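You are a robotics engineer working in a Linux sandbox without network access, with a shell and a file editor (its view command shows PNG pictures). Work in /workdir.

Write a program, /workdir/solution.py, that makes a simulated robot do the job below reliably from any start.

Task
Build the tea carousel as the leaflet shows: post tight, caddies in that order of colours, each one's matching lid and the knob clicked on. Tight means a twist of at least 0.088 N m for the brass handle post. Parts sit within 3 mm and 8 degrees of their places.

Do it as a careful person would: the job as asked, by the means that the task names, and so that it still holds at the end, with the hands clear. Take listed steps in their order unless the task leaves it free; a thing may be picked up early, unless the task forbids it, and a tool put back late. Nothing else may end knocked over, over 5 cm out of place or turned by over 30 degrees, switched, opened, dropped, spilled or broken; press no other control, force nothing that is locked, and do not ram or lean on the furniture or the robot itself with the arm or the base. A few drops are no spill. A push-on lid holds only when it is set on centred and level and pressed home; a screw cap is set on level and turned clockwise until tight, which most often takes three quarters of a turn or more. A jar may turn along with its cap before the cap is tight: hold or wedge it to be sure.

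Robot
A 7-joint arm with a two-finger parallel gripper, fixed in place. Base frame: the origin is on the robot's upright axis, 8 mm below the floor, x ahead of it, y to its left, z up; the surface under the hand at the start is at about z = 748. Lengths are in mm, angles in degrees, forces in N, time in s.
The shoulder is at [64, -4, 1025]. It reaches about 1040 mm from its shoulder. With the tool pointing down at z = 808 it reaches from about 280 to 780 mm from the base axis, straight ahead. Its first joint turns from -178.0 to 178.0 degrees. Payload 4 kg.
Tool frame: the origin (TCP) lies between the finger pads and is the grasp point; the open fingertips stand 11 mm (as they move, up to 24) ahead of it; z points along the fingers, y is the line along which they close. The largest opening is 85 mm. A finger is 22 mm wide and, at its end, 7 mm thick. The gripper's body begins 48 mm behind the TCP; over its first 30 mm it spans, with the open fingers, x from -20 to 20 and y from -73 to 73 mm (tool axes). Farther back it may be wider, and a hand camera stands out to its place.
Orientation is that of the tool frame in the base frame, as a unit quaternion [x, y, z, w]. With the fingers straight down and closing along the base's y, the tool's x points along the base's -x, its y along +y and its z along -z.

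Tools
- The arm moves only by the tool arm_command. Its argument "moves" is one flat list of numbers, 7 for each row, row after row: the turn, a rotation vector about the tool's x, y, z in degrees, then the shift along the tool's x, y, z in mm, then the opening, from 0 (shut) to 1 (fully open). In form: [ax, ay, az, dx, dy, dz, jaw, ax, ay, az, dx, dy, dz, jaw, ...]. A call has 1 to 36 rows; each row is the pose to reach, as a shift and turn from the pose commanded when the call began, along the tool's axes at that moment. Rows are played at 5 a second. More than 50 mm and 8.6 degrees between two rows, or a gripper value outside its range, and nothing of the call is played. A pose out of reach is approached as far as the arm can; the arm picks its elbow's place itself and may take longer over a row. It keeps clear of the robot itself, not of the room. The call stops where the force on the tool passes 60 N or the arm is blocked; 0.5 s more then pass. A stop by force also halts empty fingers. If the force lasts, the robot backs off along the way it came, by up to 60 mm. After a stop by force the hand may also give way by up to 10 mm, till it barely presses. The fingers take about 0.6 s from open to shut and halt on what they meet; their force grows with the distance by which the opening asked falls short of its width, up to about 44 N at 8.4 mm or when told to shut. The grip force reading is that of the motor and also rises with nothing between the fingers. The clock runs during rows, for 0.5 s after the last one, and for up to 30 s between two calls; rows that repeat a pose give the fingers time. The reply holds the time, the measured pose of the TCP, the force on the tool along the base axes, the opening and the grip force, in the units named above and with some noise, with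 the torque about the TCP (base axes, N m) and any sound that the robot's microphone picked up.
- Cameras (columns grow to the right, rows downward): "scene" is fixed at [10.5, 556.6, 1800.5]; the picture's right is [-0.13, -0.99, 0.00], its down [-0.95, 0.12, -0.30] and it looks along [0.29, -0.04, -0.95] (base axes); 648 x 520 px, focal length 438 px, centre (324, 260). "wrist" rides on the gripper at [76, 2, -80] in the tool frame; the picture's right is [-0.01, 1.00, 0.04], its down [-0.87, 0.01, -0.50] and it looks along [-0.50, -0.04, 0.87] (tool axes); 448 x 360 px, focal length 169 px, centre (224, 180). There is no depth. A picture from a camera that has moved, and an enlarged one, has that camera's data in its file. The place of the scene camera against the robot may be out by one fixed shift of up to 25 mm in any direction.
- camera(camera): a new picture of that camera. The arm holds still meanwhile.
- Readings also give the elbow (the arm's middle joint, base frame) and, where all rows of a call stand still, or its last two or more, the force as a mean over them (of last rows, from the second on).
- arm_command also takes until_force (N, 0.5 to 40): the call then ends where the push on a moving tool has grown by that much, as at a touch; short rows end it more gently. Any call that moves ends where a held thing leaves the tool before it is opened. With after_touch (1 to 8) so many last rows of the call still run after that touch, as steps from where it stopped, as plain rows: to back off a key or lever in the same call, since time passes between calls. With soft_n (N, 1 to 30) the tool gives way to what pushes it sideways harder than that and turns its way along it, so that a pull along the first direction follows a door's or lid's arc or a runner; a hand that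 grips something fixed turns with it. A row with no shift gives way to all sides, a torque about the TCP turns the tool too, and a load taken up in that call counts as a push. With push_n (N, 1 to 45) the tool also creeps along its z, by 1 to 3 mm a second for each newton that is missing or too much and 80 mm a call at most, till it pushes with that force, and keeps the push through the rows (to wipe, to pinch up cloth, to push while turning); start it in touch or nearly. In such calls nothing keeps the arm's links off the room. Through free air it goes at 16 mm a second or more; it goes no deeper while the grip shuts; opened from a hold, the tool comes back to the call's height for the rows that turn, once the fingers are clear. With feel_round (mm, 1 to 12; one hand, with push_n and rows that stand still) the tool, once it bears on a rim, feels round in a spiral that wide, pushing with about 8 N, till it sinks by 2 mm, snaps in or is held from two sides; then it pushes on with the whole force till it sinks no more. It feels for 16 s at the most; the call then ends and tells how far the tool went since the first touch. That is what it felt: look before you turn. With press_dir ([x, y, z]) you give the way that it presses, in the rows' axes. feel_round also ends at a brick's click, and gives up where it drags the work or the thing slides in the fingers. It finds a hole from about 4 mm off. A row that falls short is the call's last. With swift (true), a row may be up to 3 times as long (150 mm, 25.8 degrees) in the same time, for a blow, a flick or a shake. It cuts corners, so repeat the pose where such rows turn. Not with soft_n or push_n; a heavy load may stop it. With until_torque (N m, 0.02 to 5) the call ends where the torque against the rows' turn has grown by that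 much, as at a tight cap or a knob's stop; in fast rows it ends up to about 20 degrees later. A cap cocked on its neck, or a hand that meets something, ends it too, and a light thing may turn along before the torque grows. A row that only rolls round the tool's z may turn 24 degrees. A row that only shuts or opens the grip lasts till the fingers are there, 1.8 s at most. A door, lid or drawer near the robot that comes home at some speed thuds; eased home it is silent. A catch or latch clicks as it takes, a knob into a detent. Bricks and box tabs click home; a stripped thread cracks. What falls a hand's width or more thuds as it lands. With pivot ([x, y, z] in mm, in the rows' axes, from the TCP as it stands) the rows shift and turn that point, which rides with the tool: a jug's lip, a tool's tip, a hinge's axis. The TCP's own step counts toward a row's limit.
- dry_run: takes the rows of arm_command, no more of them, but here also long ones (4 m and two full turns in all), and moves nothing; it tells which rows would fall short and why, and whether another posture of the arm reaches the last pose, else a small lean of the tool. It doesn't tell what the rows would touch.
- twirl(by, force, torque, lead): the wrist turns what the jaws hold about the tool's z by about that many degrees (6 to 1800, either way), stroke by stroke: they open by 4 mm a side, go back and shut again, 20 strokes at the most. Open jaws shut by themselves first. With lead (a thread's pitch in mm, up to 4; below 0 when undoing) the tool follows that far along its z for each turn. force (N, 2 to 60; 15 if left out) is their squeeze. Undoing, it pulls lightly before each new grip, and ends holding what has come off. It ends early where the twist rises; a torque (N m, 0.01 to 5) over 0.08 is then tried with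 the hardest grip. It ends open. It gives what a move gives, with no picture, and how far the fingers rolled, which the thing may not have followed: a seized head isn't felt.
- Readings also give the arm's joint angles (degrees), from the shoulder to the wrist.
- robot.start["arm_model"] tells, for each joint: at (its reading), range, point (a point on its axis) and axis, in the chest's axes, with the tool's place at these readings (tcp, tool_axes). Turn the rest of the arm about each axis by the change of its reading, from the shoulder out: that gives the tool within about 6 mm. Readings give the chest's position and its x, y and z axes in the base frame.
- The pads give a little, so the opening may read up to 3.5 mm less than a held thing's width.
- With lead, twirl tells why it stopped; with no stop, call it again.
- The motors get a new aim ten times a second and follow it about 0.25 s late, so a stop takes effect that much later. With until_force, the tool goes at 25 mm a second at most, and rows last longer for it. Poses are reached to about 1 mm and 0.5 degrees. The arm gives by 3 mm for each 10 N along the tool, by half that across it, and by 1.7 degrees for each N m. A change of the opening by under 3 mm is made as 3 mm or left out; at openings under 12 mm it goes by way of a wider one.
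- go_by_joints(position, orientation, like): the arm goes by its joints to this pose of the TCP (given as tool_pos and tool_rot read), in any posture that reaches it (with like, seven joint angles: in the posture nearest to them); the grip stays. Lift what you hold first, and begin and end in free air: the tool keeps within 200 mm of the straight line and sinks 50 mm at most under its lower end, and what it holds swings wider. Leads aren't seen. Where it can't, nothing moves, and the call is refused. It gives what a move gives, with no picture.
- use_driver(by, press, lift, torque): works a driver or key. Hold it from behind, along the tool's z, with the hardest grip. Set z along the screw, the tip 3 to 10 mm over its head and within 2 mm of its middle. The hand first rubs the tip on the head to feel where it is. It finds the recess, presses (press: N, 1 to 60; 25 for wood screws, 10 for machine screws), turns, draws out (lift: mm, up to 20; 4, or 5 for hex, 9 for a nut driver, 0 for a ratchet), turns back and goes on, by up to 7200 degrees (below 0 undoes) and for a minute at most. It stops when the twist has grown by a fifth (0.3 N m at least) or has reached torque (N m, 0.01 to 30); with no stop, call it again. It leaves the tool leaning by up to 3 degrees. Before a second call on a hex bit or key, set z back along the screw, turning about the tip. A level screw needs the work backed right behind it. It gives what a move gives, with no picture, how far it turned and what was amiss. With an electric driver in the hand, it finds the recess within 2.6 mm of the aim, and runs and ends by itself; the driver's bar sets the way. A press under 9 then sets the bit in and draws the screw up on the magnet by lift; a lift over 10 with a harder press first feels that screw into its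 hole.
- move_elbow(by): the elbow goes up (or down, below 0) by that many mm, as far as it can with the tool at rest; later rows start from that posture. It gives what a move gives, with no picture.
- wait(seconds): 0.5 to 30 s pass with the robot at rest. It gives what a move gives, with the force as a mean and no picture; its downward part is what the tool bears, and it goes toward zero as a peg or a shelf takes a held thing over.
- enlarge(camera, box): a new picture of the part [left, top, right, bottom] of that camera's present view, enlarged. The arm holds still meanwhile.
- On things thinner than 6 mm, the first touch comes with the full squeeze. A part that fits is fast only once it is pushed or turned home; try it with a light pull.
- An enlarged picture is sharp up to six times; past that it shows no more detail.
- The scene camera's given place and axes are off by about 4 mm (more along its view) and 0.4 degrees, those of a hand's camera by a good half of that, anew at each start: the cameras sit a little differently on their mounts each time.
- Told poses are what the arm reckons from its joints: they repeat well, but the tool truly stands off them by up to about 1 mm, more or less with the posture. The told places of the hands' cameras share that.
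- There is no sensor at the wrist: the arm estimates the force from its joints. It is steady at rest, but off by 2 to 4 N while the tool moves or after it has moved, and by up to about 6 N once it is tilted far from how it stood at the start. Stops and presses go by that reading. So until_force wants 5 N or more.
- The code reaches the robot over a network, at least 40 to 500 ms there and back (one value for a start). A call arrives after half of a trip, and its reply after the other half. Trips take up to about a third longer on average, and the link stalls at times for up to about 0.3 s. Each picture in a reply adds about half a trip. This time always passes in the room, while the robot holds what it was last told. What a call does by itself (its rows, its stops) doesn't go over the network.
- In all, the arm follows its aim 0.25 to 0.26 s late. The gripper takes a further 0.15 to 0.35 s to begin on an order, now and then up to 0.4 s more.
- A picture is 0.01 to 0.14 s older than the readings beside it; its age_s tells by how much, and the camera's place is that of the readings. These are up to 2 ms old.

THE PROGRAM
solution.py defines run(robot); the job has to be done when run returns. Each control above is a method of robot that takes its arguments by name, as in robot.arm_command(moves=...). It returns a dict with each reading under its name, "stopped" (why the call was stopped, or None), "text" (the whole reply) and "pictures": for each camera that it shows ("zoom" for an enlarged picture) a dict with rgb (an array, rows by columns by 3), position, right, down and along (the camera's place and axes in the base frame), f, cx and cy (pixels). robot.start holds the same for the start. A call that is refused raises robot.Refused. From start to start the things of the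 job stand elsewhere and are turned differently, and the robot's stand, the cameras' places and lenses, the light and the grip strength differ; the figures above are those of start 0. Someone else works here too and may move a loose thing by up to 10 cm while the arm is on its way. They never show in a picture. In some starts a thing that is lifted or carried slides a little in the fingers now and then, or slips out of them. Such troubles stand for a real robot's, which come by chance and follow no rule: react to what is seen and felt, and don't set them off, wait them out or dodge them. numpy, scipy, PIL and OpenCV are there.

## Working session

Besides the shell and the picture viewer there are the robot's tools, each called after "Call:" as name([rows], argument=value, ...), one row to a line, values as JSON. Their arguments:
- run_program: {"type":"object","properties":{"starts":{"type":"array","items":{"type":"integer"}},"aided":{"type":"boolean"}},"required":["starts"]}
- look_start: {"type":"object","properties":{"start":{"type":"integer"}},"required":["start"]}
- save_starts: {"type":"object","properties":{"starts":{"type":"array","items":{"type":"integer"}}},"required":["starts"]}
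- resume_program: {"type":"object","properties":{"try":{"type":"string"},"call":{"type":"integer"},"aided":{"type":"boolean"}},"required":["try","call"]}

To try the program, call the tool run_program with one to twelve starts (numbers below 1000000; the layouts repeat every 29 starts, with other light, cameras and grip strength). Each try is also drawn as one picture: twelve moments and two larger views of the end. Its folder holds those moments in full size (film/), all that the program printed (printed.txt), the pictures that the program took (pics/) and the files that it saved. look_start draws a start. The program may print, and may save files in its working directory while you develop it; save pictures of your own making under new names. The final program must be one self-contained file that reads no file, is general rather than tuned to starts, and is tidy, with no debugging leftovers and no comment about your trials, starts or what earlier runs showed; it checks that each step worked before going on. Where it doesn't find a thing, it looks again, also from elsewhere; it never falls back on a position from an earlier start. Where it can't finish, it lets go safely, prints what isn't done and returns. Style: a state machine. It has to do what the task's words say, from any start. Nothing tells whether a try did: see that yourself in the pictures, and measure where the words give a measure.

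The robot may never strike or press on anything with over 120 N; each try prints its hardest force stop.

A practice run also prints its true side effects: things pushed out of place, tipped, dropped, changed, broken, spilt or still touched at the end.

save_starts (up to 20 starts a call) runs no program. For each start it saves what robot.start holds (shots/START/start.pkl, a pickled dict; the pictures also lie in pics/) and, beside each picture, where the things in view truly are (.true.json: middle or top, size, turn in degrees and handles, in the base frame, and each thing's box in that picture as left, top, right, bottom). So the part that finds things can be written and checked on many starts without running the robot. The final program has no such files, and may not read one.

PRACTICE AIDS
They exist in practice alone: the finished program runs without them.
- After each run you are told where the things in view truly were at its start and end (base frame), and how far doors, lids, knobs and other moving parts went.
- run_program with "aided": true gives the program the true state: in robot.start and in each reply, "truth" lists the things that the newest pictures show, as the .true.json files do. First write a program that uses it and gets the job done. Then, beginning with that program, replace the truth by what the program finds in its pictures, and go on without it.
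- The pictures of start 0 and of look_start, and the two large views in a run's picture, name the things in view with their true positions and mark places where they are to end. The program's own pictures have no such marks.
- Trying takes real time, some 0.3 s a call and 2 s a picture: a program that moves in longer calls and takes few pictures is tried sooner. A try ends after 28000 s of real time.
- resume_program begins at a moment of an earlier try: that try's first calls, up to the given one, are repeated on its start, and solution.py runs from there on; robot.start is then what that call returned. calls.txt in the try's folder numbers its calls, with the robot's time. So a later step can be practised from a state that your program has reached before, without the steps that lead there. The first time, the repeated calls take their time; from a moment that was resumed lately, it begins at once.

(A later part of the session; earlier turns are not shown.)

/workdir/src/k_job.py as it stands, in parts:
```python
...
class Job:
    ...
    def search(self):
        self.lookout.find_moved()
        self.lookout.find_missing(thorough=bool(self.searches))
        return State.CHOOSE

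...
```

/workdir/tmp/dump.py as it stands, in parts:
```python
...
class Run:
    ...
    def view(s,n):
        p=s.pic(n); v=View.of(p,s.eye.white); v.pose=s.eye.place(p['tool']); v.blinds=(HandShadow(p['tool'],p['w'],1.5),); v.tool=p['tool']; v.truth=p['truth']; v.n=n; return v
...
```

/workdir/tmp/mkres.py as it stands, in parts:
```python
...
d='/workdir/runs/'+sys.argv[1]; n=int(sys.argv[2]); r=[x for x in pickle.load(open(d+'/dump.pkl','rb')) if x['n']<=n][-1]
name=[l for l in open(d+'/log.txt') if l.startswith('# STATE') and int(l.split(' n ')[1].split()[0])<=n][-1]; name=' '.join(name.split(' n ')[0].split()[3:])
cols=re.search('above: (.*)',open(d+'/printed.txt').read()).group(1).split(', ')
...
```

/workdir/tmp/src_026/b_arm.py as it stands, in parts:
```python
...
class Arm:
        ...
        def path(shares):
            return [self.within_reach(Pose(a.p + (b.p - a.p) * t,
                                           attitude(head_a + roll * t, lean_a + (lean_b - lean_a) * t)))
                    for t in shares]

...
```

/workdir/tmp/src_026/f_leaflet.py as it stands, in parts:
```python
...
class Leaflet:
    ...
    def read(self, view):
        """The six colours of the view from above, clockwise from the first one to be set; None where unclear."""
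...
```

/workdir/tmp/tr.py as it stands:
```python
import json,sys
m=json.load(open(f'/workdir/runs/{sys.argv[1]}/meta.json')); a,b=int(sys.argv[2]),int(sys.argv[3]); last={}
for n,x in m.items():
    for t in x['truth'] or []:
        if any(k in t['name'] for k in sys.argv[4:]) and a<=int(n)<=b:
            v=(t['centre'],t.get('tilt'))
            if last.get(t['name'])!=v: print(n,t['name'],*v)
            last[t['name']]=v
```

```bash
cd /workdir && tmp/calls 036_start87 407 424 240; python3 tmp/tr.py 036_start87 405 440 "white tea caddy" 2>&1 | head -20; cat src/d_zfind.py
```

```text
407 m17} t 855.8 p [444.1,149.8,849.3] F [-0.19,1.37,-0.24] Mz 0.09 w 54.4 0.2 q [-21,52,-72,108,56,65,62] 
408 m3} t 857.0 p [445.4,149.5,850.6] F [-0.24,1.4,0.14] Mz 0.07 w 54.4 0.1 q [-21,52,-72,108,56,65,62] 
410 m13,uf7.0} t 860.5 p [445.2,149.5,806.4] F [0.15,1.47,0.08] Mz 0.03 w 54.4 0.1 q [-19,56,-68,110,62,61,59] 
411 m3} t 862.8 p [445.3,149.5,806.6] F [0.17,1.47,0.2] Mz 0.01 w 41.2 93.8 q [-19,56,-68,110,62,61,59] 
412 m6} t 864.7 p [445.2,149.6,831.1] F [0.26,0.76,-2.56] Mz -0.15 w 41.2 93.7 q [-20,54,-70,109,58,63,61] 
414 m36} t 867.7 p [424.0,224.3,985.1] F [1.8,-0.1,-1.1] Mz -0.08 w 30.0 0.9 q [-11,38,-72,92,36,77,39] [heard: thud,stopped in row 10: the held thing left the tool; the commanded pose is now the measured one]
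415 m4} t 869.2 p [424.2,224.4,985.2] F [1.33,0.04,-0.81] Mz -0.07 w 0.0 71.7 q [-11,38,-72,93,36,77,39] [heard: thud]
416 m3} t 870.8 p [424.3,224.4,985.3] F [1.32,0.02,-0.75] Mz -0.11 w 6.0 0.2 q [-11,38,-72,93,36,77,39] 
417 m7} t 872.8 p [423.8,224.5,1021.6] F [0.25,-0.35,-0.66] Mz -0.09 w 6.0 0.1 q [-11,35,-73,88,34,82,41] 
418 m9} t 875.3 p [407.3,245.5,883.7] F [-0.11,1.03,-1.24] Mz 0.02 w 85.2 0.0 q [-4,44,-64,103,44,62,30] 
420 m15} t 881.2 p [409.4,230.0,888.2] F [0.28,1.48,-2.2] Mz -0.13 w 85.2 0.0 q [2,34,-46,104,29,55,-29] 
422 m15} t 888.5 p [435.6,197.0,893.5] F [0.04,0.38,-1.64] Mz 0.0 w 85.2 0.0 q [10,28,-25,103,15,52,-86] 
424 m14} t 895.8 p [412.8,541.6,962.1] F [-0.15,0.57,-0.95] Mz -0.14 w 85.2 0.1 q [51,54,-19,39,15,89,-121] 
405 white tea caddy [445.0, 149.0, 776.0] 0
413 white tea caddy [445.0, 150.0, 801.0] 0
419 white tea caddy [307.0, 136.0, 29.0] 90

# ---------------------------------------------------------------- finding parts in a picture

def tint(colours):
    """Lightness and two hues, scaled so that 1 is a usual difference between pictures of one paint."""
    return np.log(np.asarray(colours) + 0.06) @ np.array([[1.1, 6.0, 3.0], [1.4, -6.0, 3.0], [0.6, 0.0, -6.0]])


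def mismatch(colours, paints):
    """How far colours are from the nearest of these paints, be it lit or shaded."""
    tints, miss = tint(colours), np.inf
    for paint, light in product(np.reshape(list(paints), (-1, 3)), LIGHTS):
        model = tint(paint * light)
        richer = unit(model * [0, 1, 1]) * (length(model[1:]) > 3)
        miss = np.minimum(miss, np.sum((tints - model) ** 2, -1) - 0.85 * np.maximum((tints - model) @ richer, 0) ** 2)
    return np.sqrt(miss)


def likeness(colours, paints):
    """How well (0 to 1) colours pass for one of these paints."""
    return np.exp(-mismatch(colours, paints) ** 2 / 4.0)


def grid(middle, reach, step):
    """Level places round middle, as rows (y) by columns (x)."""
    x, y = np.meshgrid(*[np.arange(-reach, reach + step / 2, step)] * 2)
    return middle + np.dstack([x, y, np.zeros_like(x)])


def silhouettes(view, things, places):
    """Which places of a grid lie within the outlines of these things, as the view shows them."""
    mask = np.zeros(places.shape[:2], np.uint8)
    corner, step = places[0, 0], places[0, 1, 0] - places[0, 0, 0]
    for thing in things:
        cells = (view.ground(view.project(thing.hull()), corner[2]) - corner)[:, :2] / step
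        if np.abs(cells).max() < 5000:
            cv2.fillConvexPoly(mask, cv2.convexHull(np.round(cells).astype(np.int32)), 1)
    return mask > 0


def postures(part, tilts):
    """The part at the origin in each way that it may rest at these tilts."""
    if part.kind == "turntable":
        return [part.at(Pose(np.zeros(3), turn(UP * yaw))) for yaw in np.arange(0.0, 60.0, 5.0)]
    counts = [max(1, round((60 if part.kind == "post" else 30) * np.sin(np.radians(tilt)))) for tilt in tilts]
    return [part.resting(turn(hinge * tilt) @ UP, np.zeros(3))
            for tilt, count in zip(tilts, counts) for hinge in compass(np.arange(count) * 360.0 / count)]


def overlap(a, b):
    """Whether two loose parts could not both be where they are said to be."""
    for one, other in ((a, b), (b, a)):
        x, y, z = one.pose.inward(other.middle + 0.6 * (other.hull() - other.middle)).T
        if np.any((np.hypot(x, y) < one.radius) & (z > -4) & (z < one.height + 4)):
            return True
    return False


def painted(part, view, others=()):
    """The part with the colour that it shows best, and how well (0 to 1); no colour where too little of it shows."""
    colours, paints = view.colours(part.skin(view, others)), paints_of(part.kind)
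    if len(colours) < 14:
        return replace(part, colour=""), 0.5 if part.kind == "caddy" else 0.0
    shade = np.median(colours, 0)
    colour = min(paints, key=lambda name: mismatch(shade, [paints[name]]))
    return replace(part, colour=colour, shade=tuple(shade)), float(likeness(colours, [paints[colour]]).mean())


def paints_of(kind):
    if kind in ("caddy", "tin"):
        return {colour: (PAINTS[colour], SIDE_PAINTS[colour]) for colour in PAINTS}
    return PAINTS if kind == "lid" else {"": MATERIALS[kind]}


class Search:
    """Tries a part at many places of the bench and tells where the picture's edges and colours agree with it."""

    STEP = 2.0

    def __init__(self, view, middle, reach, screens=()):
        self.view, self.level, self.range = view, middle[2], length(view.pose.p - middle)
        dx, dy = (cv2.Sobel(view.tones, cv2.CV_32F, *order) / 8 for order in ((1, 0), (0, 1)))
        strokes = np.dstack([np.sum(dx * dx - dy * dy, 2), np.sum(2 * dx * dy, 2)])
        rise = np.sqrt(np.linalg.norm(strokes, axis=2)) + 1e-6
        sharp = np.maximum(rise - cv2.GaussianBlur(rise, (0, 0), 2.0) - 0.3 * view.grain, 0)
        strokes *= (sharp / (sharp + view.grain) / rise ** 2)[..., None]
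        blur = max(1.0, 1.2 / view.pixel_size(middle))
        self.strokes = cv2.GaussianBlur(strokes, (0, 0), blur) * (blur + 0.3)
        self.places = grid(middle, reach, self.STEP)
        self.open = view.covers(self.places) & (np.linalg.norm(self.places - middle, axis=2) < reach)
        self.open &= ~silhouettes(view, screens, self.places + UP * 15)

    def merit(self, model, wanted):
        """How well the picture's edges follow the model's at each wanted place."""
        merit = np.zeros(wanted.shape)
        side = int(np.clip(3 * self.range / min(model.height, 60), 25, 150) / self.STEP)
        for row, column in product(range(0, len(wanted), side), repeat=2):
            patch = np.s_[row:row + side, column:column + side]
            places = self.places[patch][wanted[patch]]
            if len(places):
                there = model.at(model.pose.shifted(places.mean(0)))
                points, tangents = there.outline(self.view, spacing=max(4.0, model.extent / 6))
                nx, ny = self.view.normals(points, tangents).T
                found = sample(self.strokes, self.view.project(points + (places - places.mean(0))[:, None]))
                along = found[..., 0] @ (nx * nx - ny * ny) + found[..., 1] @ (2 * nx * ny)
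                merit[patch][wanted[patch]] = along / (len(points) + 15)
        return merit

    def coloured(self, model, like):
        """For each place, the share of the model's footprint that has the wanted colour."""
        half = int(model.extent / self.STEP) + 1
        footprint = np.zeros((2 * half + 1, 2 * half + 1), np.float32)
        cells = (0.85 * model.hull()[:, :2] / self.STEP + half + 0.5).astype(np.int32)
        cv2.fillConvexPoly(footprint, cv2.convexHull(cells), 1)
        return cv2.filter2D(like, -1, footprint / footprint.sum())

    def guesses(self, models, paints, known=()):
        """Rough poses in which these models (one part at one tilt) may be seen in one of these named paints."""
        first = models[0]
        tops = self.places + UP * 1.5 * first.middle[2]
        wanted = self.open & ~silhouettes(self.view, known, tops)
        if first.kind == "caddy" and first.tilt < 30:
            shares = [np.full(wanted.shape, 0.6)] * len(models)
        else:
            like = likeness(self.view.colours(tops), paints.values()) * wanted
            shares = [self.coloured(model, like) for model in models]
        if first.kind == "turntable":
            rim = self.merit(replace(first, kind="plate"), wanted & (shares[0] > 0.3))
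            wanted = rim > 0.7 * rim.max()
        merits = np.array([self.merit(model, wanted & (share > 0.22)) * np.minimum(share + 0.4, 1.0)
                           for model, share in zip(models, shares)], np.float32)
        best = merits.max(0)
        peaks = np.argwhere((best > 0.08) & (best == ndimage.maximum_filter(best, int(first.extent / self.STEP))))
        found = []
        for row, column in sorted(peaks, key=lambda peak: -best[tuple(peak)])[:60]:
            model = models[merits[:, row, column].argmax()]
            part = model.at(model.pose.shifted(self.places[row, column]))
            if not any(overlap(part, other) for other in known):
                part, match = painted(part, self.view, known)
                shown = self.view.shows(part.hull()[::5], known).mean()
                unwanted = part.colour not in ("", *paints)
                part.quality = float(best[row, column] * (match / (1 + unwanted) + 0.3) * (shown + 0.2))
                found.append(part)
        return sorted(found, key=lambda part: -part.quality)
```

```bash
cd /workdir && cat src/d_view.py src/e_eye.py; cat exp/full.py
```

```text
# ---------------------------------------------------------------- pictures

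def sample(image, pixels):
    """The image's values at these (column, row) places."""
    grid = np.asarray(pixels, np.float32).reshape(-1, 2)
    count = len(grid)
    padded = np.zeros((-(-max(count, 1) // 1024) * 1024, 2), np.float32)
    padded[:count] = grid
    values = cv2.remap(image, padded.reshape(-1, 1024, 2), None, cv2.INTER_LINEAR, borderMode=cv2.BORDER_REPLICATE)
    return values.reshape(-1, *image.shape[2:])[:count].reshape(*np.shape(pixels)[:-1], *image.shape[2:])


class View:
    """A picture with its pinhole camera, whose axes are right, down and along."""

    def __init__(self, rgb, pose, focal, centre, white=None):
        self.rgb, self.pose, self.focal, self.centre = np.asarray(rgb, np.float32), pose, focal, np.array(centre)
        self.blinds = ()
        pixels = self.rgb[::4, ::4].reshape(-1, 3)
        palest = pixels[pixels.min(1) >= np.percentile(pixels.min(1), 92)]
        self.white = np.median(palest, 0) if white is None else white
        self.span = np.array(self.rgb.shape[1::-1])
        log = np.log(cv2.GaussianBlur(self.rgb, (0, 0), 0.7) + 25.0)
        self.tones = cv2.transform(log, np.array([[0.35, 0.45, 0.2], [1.0, -1.0, 0.0], [0.35, 0.35, -0.7]]))
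        smooth = cv2.blur(self.tones, (1, 5))[::4]
        rise = np.linalg.norm(smooth[:, 2:] - smooth[:, :-2], axis=2) / 2
        self.grain = max(0.003, 2.8 * float(np.percentile(rise[rise > 0] if rise.any() else rise, 25)))

    @classmethod
    def of(cls, picture, white=None):
        axes = np.column_stack([picture["right"], picture["down"], picture["along"]])
        pose = Pose(np.array(picture["position"], float), Rotation.from_matrix(axes).as_matrix())
        return cls(picture["rgb"], pose, picture["f"], (picture["cx"] - 0.5, picture["cy"] - 0.5), white)

    def project(self, points):
        own = self.pose.inward(points)
        return own[..., :2] / np.maximum(own[..., 2:], 1e-3) * self.focal + self.centre

    def covers(self, points, border=3):
        pixels = self.project(points)
        return np.all((pixels > border) & (pixels < self.span - 1 - border), -1)

    def shows(self, points, things):
        """Which points are in the picture and not behind these things."""
        seen = self.covers(points)
        for thing in (*things, *self.blinds):
            seen[seen] = ~thing.hides(points[seen], self.pose.p)
        return seen

    def rays(self, pixels):
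        level = (np.asarray(pixels, float) - self.centre) / self.focal
        return np.concatenate([level, np.ones_like(level[..., :1])], -1) @ self.pose.R.T

    def ground(self, pixels, z):
        rays = self.rays(pixels)
        return self.pose.p + rays * (z - self.pose.p[2]) / np.minimum(rays[..., 2:], -1e-3)

    def box_round(self, points):
        """The box to enlarge so that it shows these points, six times at the most."""
        pixels = np.clip(self.project(points), 0, self.span)
        low, high = pixels.min(0), pixels.max(0)
        half = self.span / 2 * np.clip(np.max((high - low) / self.span), 1 / 6, 1)
        middle = np.clip((low + high) / 2, half, self.span - half)
        return [float(v) for v in (*(middle - half), *(middle + half))]

    def pixel_size(self, point):
        return float(self.pose.inward(point)[2] / self.focal)

    def colours(self, points):
        return sample(self.rgb, self.project(points)) / self.white

    def normals(self, points, tangents):
        along = unit(self.project(points + 0.1 * tangents) - self.project(points))
        return np.column_stack([-along[:, 1], along[:, 0]])

    def edges_near(self, pixels, normals, reach, most=8):
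        """For each pixel, the offsets along its normal of the clearest edges that run its way, and their weights."""
        offsets = np.arange(-reach - 2, reach + 3.0)
        along = np.column_stack([normals[:, 1], -normals[:, 0]])
        lines = pixels[:, None] + offsets[:, None] * normals[:, None]
        strips = np.array([sample(self.tones, lines + along[:, None] * t) for t in (-2.4, -1.2, 0, 1.2, 2.4)])
        mean = strips.mean(0)
        rise = np.linalg.norm(mean[:, 2:] - mean[:, :-2], axis=2) / 2
        askew = np.linalg.norm(strips[4] - strips[0], axis=2)[:, 2:-2] / 4.8
        left, mid, right = rise[:, :-2], rise[:, 1:-1], rise[:, 2:]
        weight = np.clip((mid - self.grain) / (mid + self.grain), 0, 1) * (mid > left) * (mid >= right)
        weight *= np.clip(1.6 - 2.0 * askew / (mid + 1e-6), 0, 1)
        place = offsets[2:-2] + 0.5 * (left - right) / np.minimum(left - 2 * mid + right, -1e-9) * (weight > 0)
        best = np.argsort(-weight, 1)[:, :most]
        return np.take_along_axis(place, best, 1), np.take_along_axis(weight, best, 1)


class Trace:
    """A part's expected edges in a view, with the picture's edges near them."""

    def __init__(self, part, view, others, reach, pivot):
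        self.view = view
        self.pixel = view.pixel_size(part.middle)
        self.spacing = max(part.extent / 22, 3 * self.pixel)
        self.points, tangents = part.outline(view, others, self.spacing)
        if len(self.points) < 12:
            raise Setback(f"the {part.name} is out of sight")
        self.pixels, self.normals = view.project(self.points), view.normals(self.points, tangents)
        self.offsets, self.weights = view.edges_near(self.pixels, self.normals, int(reach / self.pixel) + 3)
        by_shift = np.column_stack([np.sum((view.project(self.points + 0.01 * e) - self.pixels) * self.normals, 1)
                                    for e in np.eye(3)]) / 0.01
        self.slopes = np.hstack([by_shift, np.radians(np.cross(self.points - pivot, by_shift))])

    def agreement(self, changes, blur):
        """For changes of pose (shift, turn), how well each picture edge lies on its expected edge."""
        misses = self.offsets - (changes @ self.slopes.T)[..., None]
        return self.weights * np.maximum(0, 1 - (misses / (2.2 * max(0.7, blur / self.pixel))) ** 2) ** 2

    def pairs(self, change, blur):
        """The offset and weight of the best picture edge for each expected edge."""
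        agreement = self.agreement(change, blur)
        best = np.arange(len(agreement)), agreement.argmax(1)
        return self.offsets[best], agreement[best]


def fit(part, views, shift, lean, spin=0.0, others=()):
    """The part moved so that its edges lie on those of the views.

    shift (one value or three), lean and spin tell how unsure its pose is beforehand.
    """
    spread = np.maximum([*np.broadcast_to(shift, 3), lean, lean, spin if part.tilt < 40 else lean], 1e-4)
    chance = np.random.default_rng(0)
    moved = np.zeros(6)
    doubt = float(spread[:3].max() + np.radians(spread[3:].max()) * part.extent * 0.7)
    for share in (1.0, 0.4, 0.12, 0.0):
        traces = [Trace(part, view, others, 2.2 * share * doubt + 0.5, part.middle) for view in views]
        change, blur = np.zeros(6), 0.25 * share * doubt
        if share * doubt > 0.3:
            cloud = chance.normal(size=(300, 6)) * spread * max(share, 0.3)
            cloud[0] = 0
            for _ in range(5):
                merit = np.mean([t.agreement(cloud, blur).max(2).mean(1) for t in traces], 0)
                merit -= 0.002 * np.sum(((cloud + moved) / spread) ** 2, 1)
                elite = cloud[np.argsort(-merit)[:24]]
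                mixes = chance.normal(size=(200, len(elite))) / np.sqrt(len(elite))
                cloud = np.vstack([elite, elite[chance.integers(8, size=200)] + 0.7 * mixes @ (elite - elite.mean(0))])
                blur *= 0.75
            change = cloud[0]
        for _ in range(6):
            matrix, pull = np.diag(4 / spread ** 2), -4 * moved / spread ** 2
            for trace in traces:
                offsets, weights = trace.pairs(change, blur)
                matrix = matrix + trace.slopes.T @ (trace.slopes * weights[:, None])
                pull = pull + trace.slopes.T @ (offsets * weights)
            change, blur = np.linalg.solve(matrix, pull), blur * 0.8
        moved += change
        part = part.at(part.pose.turned(change[3:], part.middle).shifted(change[:3]))
        part.quality = float(np.mean([t.pairs(change, 0.15)[1].mean() for t in traces]))
        part.outline_seen = sum(len(t.points) * t.spacing for t in traces)
    return part


def stitch(whole, tiles, times):
    """One large picture from enlarged tiles, each brought to the exposure of the whole picture."""
    rough = cv2.resize(np.asarray(whole["rgb"], np.float32), None, fx=times, fy=times)
    large = dict(whole, rgb=rough.copy(), f=whole["f"] * times, cx=whole["cx"] * times, cy=whole["cy"] * times)
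    for tile in tiles:
        k = large["f"] / tile["f"]
        onto = np.array([[k, 0, large["cx"] - 0.5 - k * (tile["cx"] - 0.5)],
                         [0, k, large["cy"] - 0.5 - k * (tile["cy"] - 0.5)]])
        rgb, span = np.asarray(tile["rgb"], np.float32), rough.shape[1::-1]
        inside = cv2.warpAffine(np.ones(rgb.shape[:2], np.uint8), onto, span, flags=cv2.INTER_NEAREST) > 0
        fine = cv2.warpAffine(rgb, onto, span, borderMode=cv2.BORDER_REPLICATE)[inside]
        for channel in range(3):
            ranked = [np.sort(values[::7, channel]) + 1 for values in (fine, rough[inside])]
            fine[:, channel] *= np.average(ranked[1] / ranked[0], weights=ranked[0] ** 2 * (ranked[0] < 240) + 1e-6)
        large["rgb"][inside] = fine
    return large

class HandCamera:
    """Close pictures from the wrist camera, with its measured mounting error taken out."""

    def __init__(self, arm):
        self.arm = arm
        self.plain = View.of(arm.robot.camera(camera="wrist")["pictures"]["wrist"])
        self.told = Pose(arm.pose.inward(self.plain.pose.p), arm.pose.R.T @ self.plain.pose.R)
        self.error = np.zeros(6)
        self.white = None

    def place(self, tool, error=None):
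        error = self.error if error is None else error
        return Pose(tool.outward(self.told.p + error[:3]), tool.R @ turn(error[3:]) @ self.told.R)

    def foresee(self, tool, opening):
        """What the camera would cover from this pose of the tool (a view with no new picture)."""
        view = copy(self.plain)
        view.pose, view.blinds = self.place(tool), (HandShadow(tool, opening, 1.5),)
        return view

    def picture(self, points, margin):
        """A picture enlarged round these points."""
        whole = self.foresee(self.arm.pose, self.arm.width)
        around = np.reshape(points, (-1, 1, 3)) + margin * np.vstack([np.eye(3), -np.eye(3)]) @ whole.pose.R.T
        box = whole.box_round(around.reshape(-1, 3))
        view = View.of(self.arm.robot.enlarge(camera="wrist", box=box)["pictures"]["zoom"], self.white)
        view.pose, view.blinds = whole.pose, whole.blinds
        return view

    def calibrate(self, shots):
        """Finds the mounting error and the kit's size from (tool pose, view, fitted part) of one level part at rest.

        Gives the part, and how far the views still disagree.
        """
        matches = []
        for tool, view, part in shots:
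            trace = Trace(part, view, (), 1.0, part.middle)
            offsets, weights = trace.pairs(np.zeros(6), 0.2)
            level = (trace.points - part.pose.p) @ turn(swing(part.axis, UP)).T / part.size
            matches.append((tool, copy(view), level, trace.pixels + trace.normals * offsets[:, None], trace.normals,
                            np.sqrt(weights / max(weights.sum(), 1.0)) * trace.pixel))

        def misses(x):
            found = []
            for tool, view, level, pixels, normals, weights in matches:
                view.pose = self.place(tool, x[:6])
                points = x[6:9] + level @ turn([*x[10:], 0]).T * x[9]
                found.append(np.sum((view.project(points) - pixels) * normals, 1) * weights)
            return np.concatenate(found)

        def with_prior(x):
            return np.concatenate([misses(x) / 0.06, x[:3] / 3.0, x[3:6] / 0.6, [(x[9] - 1) / 0.1], x[10:] / 0.1])

        part = shots[-1][2]
        x = least_squares(with_prior, [*self.error, *part.pose.p, part.size, 0, 0], x_scale="jac").x
        self.error = x[:6]
        return replace(part, pose=Pose(x[6:9], np.eye(3)), size=float(x[9])), length(misses(x)) / np.sqrt(len(shots))


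def _pk(p): return (p.kind,p.pose.p,p.pose.R,p.size,p.colour,p.quality)
def _d(p): return f'{p.name} {p.pose.p.round(1).tolist()} t{p.tilt:.1f} q{p.quality:.2f} e{evidence(p):.0f}'
def run(robot):
    robot=Spy(robot); say=robot.say; J=Job(robot); dump=[]; t0=time.time()
    pic=HandCamera.picture
    def picture(s,*a): v=pic(s,*a); v.n=robot.n; return v
    HandCamera.picture=picture
    def note(what,g,view,res,extra=None):
        dump.append(dict(what=what,n=view.n,guess=_pk(g),res=res and _pk(res),error=J.eye.error,white=view.white,level=J.bench.level,bench=[_pk(p) for p in J.bench.others()],held=J.hand.load and _pk(J.hand.held),extra=extra))
    def truth(p):
        c=[(length(np.array(t['centre'])-p.middle),n,t) for n,t in robot.truth.items()]
        if not c: return ''
        d,n,t=min(c,key=lambda x:x[0]); return f"| {n} {(p.middle-t['centre']).round(1).tolist()} t{t['tilt']}" if d<40 else '| nothing'
    idf=Lookout.identify
    def identify(s,g,view): r=idf(s,g,view); note('id',g,view,r); say('id',view.n,f'g{g.quality:.2f} t{g.tilt:.0f} ->',_d(r),'d',round(length(r.middle-g.middle),1),truth(r)); return r
    Lookout.identify=identify
    rf=Lookout.refit
    def refit(s,g,view,*a):
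        try: r=rf(s,g,view,*a)
        except Setback: note('refit',g,view,None,a); say('refit',view.n,'FAILED',g.name); raise
        note('refit',g,view,r,a); say('refit',view.n,_d(r),'d',(r.pose.p-g.pose.p).round(1).tolist(),truth(r)); return r
    Lookout.refit=refit
    fo=Lookout.follow
    def follow(s,c):
        a=c.anchor; fo(s,c); b=c.anchor; say('follow',robot.n,_d(b),'d',(b.pose.p-a.pose.p).round(1).tolist(),'spin',round(wrap(azimuth(b.pose.R[:,0])-azimuth(a.pose.R[:,0])),1),truth(b))
    Lookout.follow=follow
    tr=Planner.transfer
    def transfer(s,*a,**k): r=tr(s,*a,**k); say('plan',round(r[0],1),r[1] and (r[1].family[1:],round(lean_of(r[1].tool)),round(r[1].opening))); return r
    Planner.transfer=transfer
    for st in State:
        if st is State.END: continue
        def wrap_(st=st,f=getattr(J,st.name.lower())):
            def g():
                say('STATE',st.name,J.name,'n',robot.n,'t',robot.last['t'],'real',round(time.time()-t0))
                if DEV_STOP(J,st) and st not in (State.RETIRE,State.REPORT): return State.RETIRE
                try: return f()
                except Setback as e: say('SETBACK',st.name,J.name,e); raise
                except Exception: say('SETBACK EXC',traceback.format_exc()); raise
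            return g
        setattr(J,st.name.lower(),wrap_())
    try: J.run()
    except Exception: traceback.print_exc(); say(traceback.format_exc())
    finally: pickle.dump(dump,open('dump.pkl','wb')); say('END real',round(time.time()-t0))
def DEV_STOP(J,st): return sum(v for k,v in J.tries.items() if isinstance(k,str))>=12
```

```bash
cd /workdir && for d in runs/0{15,16,21,26,36}_start*; do grep -H -B1 "left the tool" $d/log.txt | grep -v "^--" | grep -v SETBACK | sed -e 's#runs/##; s#/log.txt##' | sed -E 's/ F \[.*\] w / w /; s/q \[[^]]*\]//; s/; the commanded pose is now the measured one//' | grep "left the tool" | cut -c1-190; done; grep -c "" /dev/null; grep -h "SETBACK" runs/0{21,26,36}_start*/log.txt | sed -E 's/(red|green|blue|yellow|white|black) //g' | cut -c1-90 | sort | uniq -c | sort -rn | head -30
```

```text
015_start0:74 arm_c {'moves': 6} t 199.1 p [19.2, 632.8, 803.6] w 37.2 0.2  ['stopped in row 6: the held thing left the tool']
015_start0:138 arm_c {'moves': 28} t 331.1 p [77.4, 589.8, 863.7] w 0.0 35.3  ['stopped in row 6: the held thing left the tool']
015_start0:169 arm_c {'moves': 28} t 393.8 p [106.3, 634.7, 864.8] w 0.0 35.5  ['stopped in row 5: the held thing left the tool']
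015_start0:318 arm_c {'moves': 13} t 726.5 p [148.8, 521.6, 872.0] w 0.0 35.4  ['stopped in row 4: the held thing left the tool']
015_start1:524 arm_c {'moves': 6} t 1034.1 p [426.3, 60.7, 804.8] w 34.6 2.1  ['stopped in row 6: the held thing left the tool']
016_start0:135 arm_c {'moves': 6} t 309.6 p [88.1, 616.4, 809.4] w 0.0 34.9  ['stopped in row 6: the held thing left the tool']
016_start2:391 arm_c {'moves': 23} t 902.4 p [514.8, 430.6, 983.5] w 12.7 2.8  ['heard: thud', 'stopped in row 9: the held thing left the tool']
016_start8:345 arm_c {'moves': 36} t 800.6 p [679.9, 462.4, 944.3] w 0.0 57.4  ['stopped in row 5: the held thing left the tool']
016_start8:393 arm_c {'moves': 31} t 920.7 p [158.9, 648.5, 872.4] w 21.8 3.1  ['heard: thud', 'stopped in row 18: the held thing left the tool']
026_start58:395 arm_c {'moves': 6} t 1067.6 p [446.0, 148.5, 829.8] w 22.0 2.3  ['stopped in row 6: the held thing left the tool']
026_start58:424 arm_c {'moves': 6} t 1124.4 p [450.7, 147.3, 830.2] w 4.8 2.8  ['stopped in row 5: the held thing left the tool']
026_start65:113 arm_c {'moves': 6} t 288.2 p [157.0, 446.4, 804.1] w 0.0 53.4  ['stopped in row 6: the held thing left the tool']
026_start70:99 arm_c {'moves': 6} t 210.1 p [-0.6, 624.8, 788.7] w 11.8 0.1  ['stopped in row 6: the held thing left the tool']
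026_start70:127 arm_c {'moves': 15} t 254.4 p [99.3, 591.4, 854.2] w 6.1 3.1  ['stopped in row 7: the held thing left the tool']
026_start70:664 arm_c {'moves': 19} t 1360.2 p [374.1, 429.3, 872.7] w 0.0 29.2  ['heard: thud', 'stopped in row 12: the held thing left the tool']
026_start73:597 arm_c {'moves': 31} t 1397.3 p [534.6, 334.9, 990.0] w 36.5 0.7  ['heard: thud', 'stops so far: 3', 'stopped in row 6: the held thing left the tool']
036_start87:414 arm_c {'moves': 36} t 867.7 p [424.0, 224.3, 985.1] w 30.0 0.9  ['heard: thud', 'stopped in row 10: the held thing left the tool']
036_start93:82 arm_c {'moves': 14} t 171.3 p [57.6, 716.8, 851.8] w 0.0 35.1  ['stopped in row 5: the held thing left the tool']
0
      6 # SETBACK SEARCH bearing the arm fell short of its aim
      4 # SETBACK RECOVER bearing the arm fell short of its aim
      4 # SETBACK PICK lid the fingers met something beside the lid
      3 # SETBACK PICK foot stopped in row 4: the arm was blocked; the commanded pose is now the m
      3 # SETBACK LIFT turntable stopped in row 4: the arm was blocked; the commanded pose is now 
      2 # SETBACK PICK knob the fingers did not get hold of the knob
      2 # SETBACK CHECK post the post does not sit in its place
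      1 # SETBACK RECOVER caddy the caddy has left its ring
      1 # SETBACK PICK turntable the turntable is not where it was expected
      1 # SETBACK PICK post the post is not where it was expected
      1 # SETBACK PICK lid the lid is not where it was expected
      1 # SETBACK MOUNT post the post does not go on
      1 # SETBACK MOUNT lid the caddy is not where it was expected
      1 # SETBACK MOUNT lid stopped in row 12: the held thing left the tool; the commanded pose is
      1 # SETBACK MOUNT caddy stopped in row 6: the held thing left the tool; the commanded pose i
      1 # SETBACK MOUNT caddy stopped in row 10: the held thing left the tool; the commanded pose 
      1 # SETBACK MOUNT bearing stopped in row 7: the held thing left the tool; the commanded pose
      1 # SETBACK MOUNT bearing stopped in row 5: the held thing left the tool; the commanded pose
      1 # SETBACK LIFT turntable the arm fell short of its aim
      1 # SETBACK LIFT post the post slid in the fingers
      1 # SETBACK LIFT post stopped in row 6: the held thing left the tool; the commanded pose is 
      1 # SETBACK LIFT caddy stopped in row 6: the held thing left the tool; the commanded pose is
      1 # SETBACK LIFT caddy stopped in row 5: the held thing left the tool; the commanded pose is
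      1 # SETBACK LIFT bearing stopped in row 6: the held thing left the tool; the commanded pose 
      1 # SETBACK CHECK lid the lid does not sit in its place
```

```bash
cd /workdir && cat tmp/dump.py; cat src/b_arm.py; free -m
```

```text
exec(open('/workdir/tmp/lib.py').read())
np.set_printoptions(linewidth=200,suppress=True)
def P_(t): return t and Part(t[0],Pose(t[1],t[2]),t[3],t[4],t[5])
class Run:
    def __init__(s,name):
        s.d=d=f'/workdir/runs/{name}'; s.meta=json.load(open(d+'/meta.json')); s.dump=pickle.load(open(d+'/dump.pkl','rb'))
        fs=[f for f in sorted(glob.glob(d+'/pics/*.png'),key=lambda f:int(os.path.basename(f).split('_')[0])) if not os.path.basename(f).startswith('000')]
        s.files=dict(zip(map(int,s.meta),fs[-len(s.meta):]))
        p=s.pic(1); e=s.eye=HandCamera.__new__(HandCamera); e.plain=View.of(p); tool=p['tool']; e.told=Pose(tool.inward(e.plain.pose.p),tool.R.T@e.plain.pose.R)
        e.error=s.dump[0]['error'] if s.dump else np.zeros(6); e.white=s.dump[0]['white'] if s.dump else None
    def pic(s,n):
        m=s.meta[str(n)]; p=load_pic(s.files[n]); p.update(tool=Pose(np.array(m['pos']),Rotation.from_quat(m['rot']).as_matrix()),w=m['w'],truth={t['name']:t for t in m['truth'] or []}); return p
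    def view(s,n):
        p=s.pic(n); v=View.of(p,s.eye.white); v.pose=s.eye.place(p['tool']); v.blinds=(HandShadow(p['tool'],p['w'],1.5),); v.tool=p['tool']; v.truth=p['truth']; v.n=n; return v
    def lookout(s,r):
        L=Lookout.__new__(Lookout); L.bench=Bench(); L.bench.level=r['level']; L.eye=s.eye
        for t in r['bench']: L.bench.add(P_(t))
        return L
    def show(s,ns,cols,k=1,kind=None,lines=True):
        ims=[]
        for n in ns:
            v=s.view(n); ps=[P_(r['res'] or r['guess']) for r in s.dump if r['n']==n and kind in(None,r['guess'][0])]
            im=draw(v,ps if lines else [],ps,k,spacing=2); cv2.putText(im,str(n),(4,16),0,.6,(0,255,0),2); ims.append(im)
        montage(ims,cols,'a.png')
if __name__=='__main__' and sys.argv[0].endswith('dump.py'):
    Run(sys.argv[1]).show([int(a) for a in sys.argv[3:]],abs(int(sys.argv[2])),lines=int(sys.argv[2])>0)
# ---------------------------------------------------------------- the arm

FULL_OPENING = 85.0
ROW_SHIFT, ROW_TURN, MOST_ROWS = 45.0, 8.0, 36


class Arm:
    """Moves of the tool in the base frame, and a reckoning of what the arm can reach."""

    def __init__(self, robot):
        self.robot = robot
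        self.clicked = False
        self.note(robot.start)
        self.jaw = min(self.width, FULL_OPENING)
        model = robot.start["arm_model"]
        points = np.array(model["point"]) + robot.start["chest position"]
        tcp = np.array(model["tcp"]) + robot.start["chest position"]
        self.shoulder = np.array([points[0][0], points[0][1], points[1][2]])
        self.upper = length(points[3] - points[1])
        self.fore = length(points[5] - points[3])
        self.hand = length(tcp - points[5])

    def note(self, reading):
        self.reading = reading
        self.pose = Pose(np.array(reading["tool_pos"], float), Rotation.from_quat(reading["tool_rot"]).as_matrix())
        self.width = float(reading["gripper_width"])
        self.force = np.array(reading.get("mean force", reading["force"]), float)
        self.twist = float(reading["moment"][2])
        self.roll = float(reading["joint angles"][6])
        sounds = " ".join(line for line in reading.get("text", "").splitlines() if line.startswith("heard"))
        self.clicked |= "snap" in sounds or "click" in sounds

    def call(self, control, **arguments):
        self.note(getattr(self.robot, control)(**arguments))
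        return self.reading["stopped"]

    def bearing(self, point):
        return azimuth(point - self.shoulder)

    def wrist(self, pose):
        return pose.p - pose.R[:, 2] * self.hand

    def within_reach(self, pose):
        """The pose, drawn in toward the shoulder as far as the arm's length demands."""
        to_wrist = self.wrist(pose) - self.shoulder
        most = np.sqrt(max((self.upper + self.fore - 3.0) ** 2 - to_wrist[2] ** 2, 1.0))
        return pose.shifted(-unit(flat(to_wrist)) * max(0.0, length(flat(to_wrist)) - most))

    def joints(self, pose):
        """Rough joint angles for this pose with the elbow up, or None where it is too far."""
        to_wrist = self.wrist(pose) - self.shoulder
        span = length(to_wrist)
        if not abs(self.upper - self.fore) < span < self.upper + self.fore:
            return None
        out = unit(flat(to_wrist))
        side = np.array([-out[1], out[0], 0.0])
        at_shoulder = np.arccos((self.upper ** 2 + span ** 2 - self.fore ** 2) / (2 * self.upper * span))
        at_elbow = np.arccos((span ** 2 - self.upper ** 2 - self.fore ** 2) / (2 * self.upper * self.fore))
        pitch = np.arccos(to_wrist[2] / span) - at_shoulder
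        forearm = out * np.sin(pitch + at_elbow) + UP * np.cos(pitch + at_elbow)
        under = out * np.cos(pitch + at_elbow) - UP * np.sin(pitch + at_elbow)
        x, y, z = pose.R.T
        twist = np.arctan2(z @ side, z @ under)
        hinge = side * np.cos(twist) - under * np.sin(twist)
        bend = np.arccos(np.clip(z @ forearm, -1, 1))
        roll = np.arctan2(x @ hinge, -y @ hinge)
        return np.degrees([np.arctan2(out[1], out[0]), pitch, 0.0, at_elbow, -twist, bend, roll])

    def strain(self, pose):
        """0 for an easy pose, more near the arm's limits, infinite beyond them."""
        q = self.joints(pose)
        if q is None or not (13 < q[3] < 138 and 12 < q[5] < 112 and abs(q[4]) < 140 and abs(q[6]) < 153):
            return np.inf
        return (max(0, 35 - q[3]) / 15 + max(0, 30 - q[5]) / 15 + max(0, q[5] - 100) / 15
                + max(0, abs(q[4]) - 90) / 40 + max(0, abs(q[6]) - 125) / 25)

    def between(self, a, b, shift=ROW_SHIFT, spin=ROW_TURN):
        """Poses from a (left out) to b on a straight line, never rolling through the wrist's stop."""
        (head_a, lean_a), (head_b, lean_b) = heading_and_lean(a.R), heading_and_lean(b.R)
        roll = wrap(head_b - head_a)

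        def path(shares):
            return [self.within_reach(Pose(a.p + (b.p - a.p) * t,
                                           attitude(head_a + roll * t, lean_a + (lean_b - lean_a) * t)))
                    for t in shares]

        wrist = np.unwrap([q[6] for q in map(self.joints, path(np.linspace(0, 1, 13))) if q is not None], period=360)
        if len(wrist) and abs(wrist[-1]) > 180:
            roll -= 360 * np.sign(wrist[-1])
        tipped = length(lean_b - lean_a)
        rows = max(length(b.p - a.p) / shift, (np.hypot(roll, tipped) + 0.4 * min(abs(roll), tipped)) / spin)
        steps = [0.3] if rows <= 0.3 else [0.3, 0.3] if rows <= 0.6 else [0.4, *[1.0] * int(np.ceil(rows - 0.8)), 0.4]
        return path(np.cumsum(steps) / np.sum(steps))

    def move(self, *goals, shift=ROW_SHIFT, spin=ROW_TURN, opening=None, **options):
        """Goes through these poses and takes the new opening past the first; gives the reason of a stop, or None."""
        steps, last = [], self.pose
        for goal in goals:
            steps += [(pose, self.jaw) for pose in self.between(last, goal, shift, spin)]
            last, self.jaw = goal, self.jaw if opening is None else min(opening, FULL_OPENING)
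        steps += [(last, self.jaw)] * 2
        for first in range(0, len(steps) - 1, MOST_ROWS - 1):
            moves = [float(v) for pose, jaw in steps[first:first + MOST_ROWS]
                     for v in (*turn_vector(self.pose.R.T @ pose.R), *self.pose.inward(pose.p), jaw / FULL_OPENING)]
            stopped = self.call("arm_command", moves=moves, **options)
            if stopped:
                return stopped
        return None

    def go(self, *goals, **options):
        """A move through free air, which has to arrive."""
        stopped = self.move(*goals, **options)
        if not stopped and not self.is_at(goals[-1], 1.5):
            stopped = self.move(goals[-1])
        if stopped or not self.is_at(goals[-1], 4.0):
            raise Setback(stopped or "the arm fell short of its aim")

    def is_at(self, pose, tolerance):
        return max(length(pose.p - self.pose.p), length(turn_vector(self.pose.R.T @ pose.R))) < tolerance

    def stay(self, count=2, **options):
        return self.call("arm_command", moves=[0, 0, 0, 0, 0, 0, self.jaw / FULL_OPENING] * count, **options)

    def set_jaw(self, opening):
        self.jaw = float(np.clip(opening, 0, FULL_OPENING))
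        return self.stay(3)

    def roll_by(self, angle, advance=0.0, step=22.0):
        """Rolls about the tool's own axis, clockwise as seen from the wrist, and goes along it meanwhile."""
        count = int(abs(angle) / step) + 1
        moves = [float(v) for t in np.arange(1, count + 1) / count
                 for v in (0, 0, angle * t, 0, 0, advance * t, self.jaw / FULL_OPENING)]
        return self.call("arm_command", moves=moves)

               total        used        free      shared  buff/cache   available
Mem:            3984         290        3752          13         131        3694
Swap:              0           0           0
```

```bash
cd /workdir && export OMP_NUM_THREADS=1 && cat > tmp/q1.py <<'E'
exec(open('/workdir/tmp/dump.py').read())
import re
rows=[]
for d in sorted(glob.glob('runs/0[123][16]_start*')):
    if not os.path.exists(d+'/dump.pkl') or d[5:8] in ('011','031'): continue
    L=open(d+'/log.txt').read().splitlines()
    def q(rx,n=99):
        v=[float(re.search(r' q(\d\.\d+) e',l).group(1)) for l in L if re.search(rx,l) and ' q0' in l][:n]
        return np.median(v) if v else np.nan
    try:
        R=Run(d[5:]); ns=[r['n'] for r in R.dump if r['what']=='id'][1:6]; g=np.median([R.view(n).grain for n in ns]); w=R.eye.white.mean()
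    except Exception as e: g=w=np.nan
    mins=[float(re.search(r' q(\d\.\d+) e',l).group(1)) for l in L if re.search('^# (refit|follow)',l) and ' q0' in l]
    rows.append((g,d[5:],w,q('^# id .*turntable',1),q('^# id .* caddy \[.*t0\.',5),q('^# id .*lid \[.*t0\.',5),q('^# id .*> post',2),q('^# follow .* foot'),q('^# follow .*turntable'),min(mins or [0]),np.percentile(mins or [0],5)))
for r in sorted(rows): print(f'{r[0]:.4f} {r[1]:14s} w{r[2]:.0f}',' '.join(f'{v:.2f}' for v in r[3:]))
E
python3 tmp/q1.py; sed -n '/^class Clutter/,$p' src/f_leaflet.py; python3 tmp/dump.py 036_start102 -3 27 68 76 31 46 64
```

```text
0.0103 016_start0     w165 0.58 0.65 0.68 0.60 0.59 0.52 0.46 0.48
nan 016_start10    wnan nan nan nan nan nan nan 0.00 0.00
0.0065 026_start65    w200 0.63 0.70 0.71 0.55 0.67 0.58 0.53 0.55
0.0069 026_start73    w209 0.60 0.72 0.74 0.68 0.66 0.56 0.30 0.48
0.0070 021_start13    w159 0.61 0.69 0.72 0.60 0.62 0.59 0.34 0.56
0.0071 021_start33    w197 0.66 0.78 0.69 0.65 0.63 0.69 0.63 0.65
0.0072 026_start61    w225 0.59 0.64 0.68 0.68 0.64 0.54 0.50 0.52
0.0073 026_start66    w211 0.49 0.59 0.64 0.59 0.56 0.47 0.43 0.45
0.0073 026_start58    w171 0.57 0.67 0.66 0.65 0.62 0.55 0.48 0.52
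0.0075 021_start40    w184 0.67 0.74 0.71 0.66 0.68 0.60 0.54 0.58
0.0076 016_start11    w171 0.65 0.77 0.75 0.65 0.64 0.60 0.54 0.58
0.0076 026_start70    w154 0.59 0.72 0.68 0.66 0.67 0.56 0.44 0.52
0.0083 016_start12    w199 0.63 0.77 0.69 0.53 0.62 0.60 0.45 0.55
nan 016_start15    wnan nan nan nan nan nan nan 0.00 0.00
0.0078 016_start2     w218 0.55 0.62 0.67 0.56 0.61 0.51 0.45 0.50
0.0078 016_start8     w155 0.68 0.79 0.68 0.71 0.64 0.71 0.58 0.63
0.0079 026_start71    w169 0.50 0.55 0.65 0.56 0.59 0.44 0.41 0.42
0.0080 021_start37    w165 0.60 0.70 0.70 0.65 0.62 0.57 0.47 0.54
0.0083 036_start89    w192 0.64 0.74 0.67 0.55 0.65 0.61 0.48 0.57
0.0085 036_start97    w184 0.56 0.64 0.67 0.54 0.63 0.51 0.47 0.50
0.0086 021_start35    w196 0.55 0.62 0.68 0.62 0.59 0.48 0.43 0.46
0.0087 021_start36    w157 0.59 0.69 0.69 0.57 0.65 0.55 0.44 0.52
0.0088 026_start63    w189 0.57 0.65 0.67 0.64 0.60 0.50 0.43 0.48
0.0095 036_start96    w188 0.63 0.68 0.66 0.62 0.64 0.52 0.47 0.50
0.0097 021_start39    w197 0.48 0.58 0.62 0.49 0.59 0.43 0.41 0.42
0.0098 036_start90    w250 0.63 0.71 0.63 0.58 0.58 0.57 0.47 0.54
0.0102 036_start94    w178 0.63 0.69 0.67 0.63 0.65 0.54 0.47 0.50
0.0109 036_start95    w191 0.56 0.66 0.68 0.60 0.60 0.53 0.39 0.49
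0.0110 026_start59    w168 0.51 0.63 0.67 0.57 0.60 0.48 0.40 0.46
0.0112 036_start93    w171 0.57 0.63 0.63 0.57 0.60 0.52 0.40 0.48
0.0116 016_start7     w158 0.56 0.67 0.64 0.58 0.62 0.53 0.48 0.49
0.0117 036_start88    w172 0.55 0.66 0.66 0.53 0.60 0.51 0.46 0.49
0.0119 036_start92    w188 0.57 0.69 0.67 0.59 0.57 0.53 0.42 0.49
0.0119 021_start30    w180 0.64 0.76 0.67 0.67 0.64 0.58 0.45 0.53
0.0119 021_start32    w201 0.51 0.57 0.60 0.54 0.55 0.45 0.40 0.42
0.0119 016_start3     w158 0.66 0.72 0.64 0.52 0.63 0.58 0.47 0.53
0.0126 016_start5     w161 0.62 0.73 0.66 0.61 0.59 0.56 0.46 0.52
0.0129 016_start9     w208 0.49 0.57 0.60 0.47 0.58 0.42 0.36 0.39
0.0129 026_start60    w185 0.63 0.71 0.64 0.51 0.58 0.56 0.46 0.51
0.0134 036_start87    w170 0.62 0.69 0.66 0.56 0.59 0.58 0.48 0.53
0.0137 026_start62    w161 0.63 0.71 0.60 0.56 0.53 0.55 0.39 0.50
0.0143 026_start69    w181 0.59 0.69 0.61 0.61 0.58 0.55 0.45 0.49
0.0147 021_start44    w158 0.57 0.68 0.62 0.55 0.58 0.49 0.43 0.46
0.0150 021_start15    w156 0.49 0.62 0.61 0.48 0.52 0.45 0.36 0.41
0.0152 021_start10    w168 0.55 0.64 0.59 0.51 0.54 0.48 0.41 0.44
0.0163 036_start102   w143 0.40 0.53 0.52 0.41 0.51 nan 0.50 0.50
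class Clutter:
    """Whatever else stands out from the wood in a view: taken as blocks, the larger the taller."""
    name = "clutter"
    STEP = 2.0

    def __init__(self, view, middle, explained):
        places = grid(middle, 620, self.STEP)
        self.corner = places[0, 0]
        hue, saturation, value = cv2.split(cv2.cvtColor(np.float32(view.colours(places)), cv2.COLOR_RGB2HSV))
        pale, dyed = (saturation < 0.14) & (value > 0.5), (saturation > 0.35) & (hue > 90) & (hue < 330) & (value > 0.2)
        known = ndimage.binary_dilation(silhouettes(view, explained, places), iterations=3)
        mask = ndimage.binary_opening((pale | dyed) & view.covers(places) & ~known, np.ones((2, 2)))
        blobs, _ = ndimage.label(ndimage.binary_fill_holes(ndimage.binary_closing(mask, iterations=2)))
        areas = np.bincount(blobs.ravel()) * self.STEP ** 2
        areas[0] = 0
        self.layers = [(ndimage.distance_transform_edt(areas[blobs] < least).astype(np.float32) * self.STEP, top)
                       for least, top in ((150, 25.0), (3000, 55.0)) if areas.max() >= least]

    def distance(self, points):
        own = points - self.corner
        gaps = [np.hypot(sample(plan, own[..., :2] / self.STEP), np.maximum(own[..., 2] - top, 0))
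                for plan, top in self.layers]
        return reduce(np.minimum, gaps, np.full(own.shape[:-1], 500.0))
/workdir/tmp/q1.py:14: SyntaxWarning: invalid escape sequence '\['
  rows.append((g,d[5:],w,q('^# id .*turntable',1),q('^# id .* caddy \[.*t0\.',5),q('^# id .*lid \[.*t0\.',5),q('^# id .*> post',2),q('^# follow .* foot'),q('^# follow .*turntable'),min(mins or [0]),np.percentile(mins or [0],5)))
/workdir/tmp/q1.py:14: SyntaxWarning: invalid escape sequence '\['
  rows.append((g,d[5:],w,q('^# id .*turntable',1),q('^# id .* caddy \[.*t0\.',5),q('^# id .*lid \[.*t0\.',5),q('^# id .*> post',2),q('^# follow .* foot'),q('^# follow .*turntable'),min(mins or [0]),np.percentile(mins or [0],5)))
numpy/_core/fromnumeric.py:3860: RuntimeWarning: Mean of empty slice.
  return _methods._mean(a, axis=axis, dtype=dtype,
numpy/_core/_methods.py:144: RuntimeWarning: invalid value encountered in scalar divide
  ret = ret.dtype.type(ret / rcount)
```

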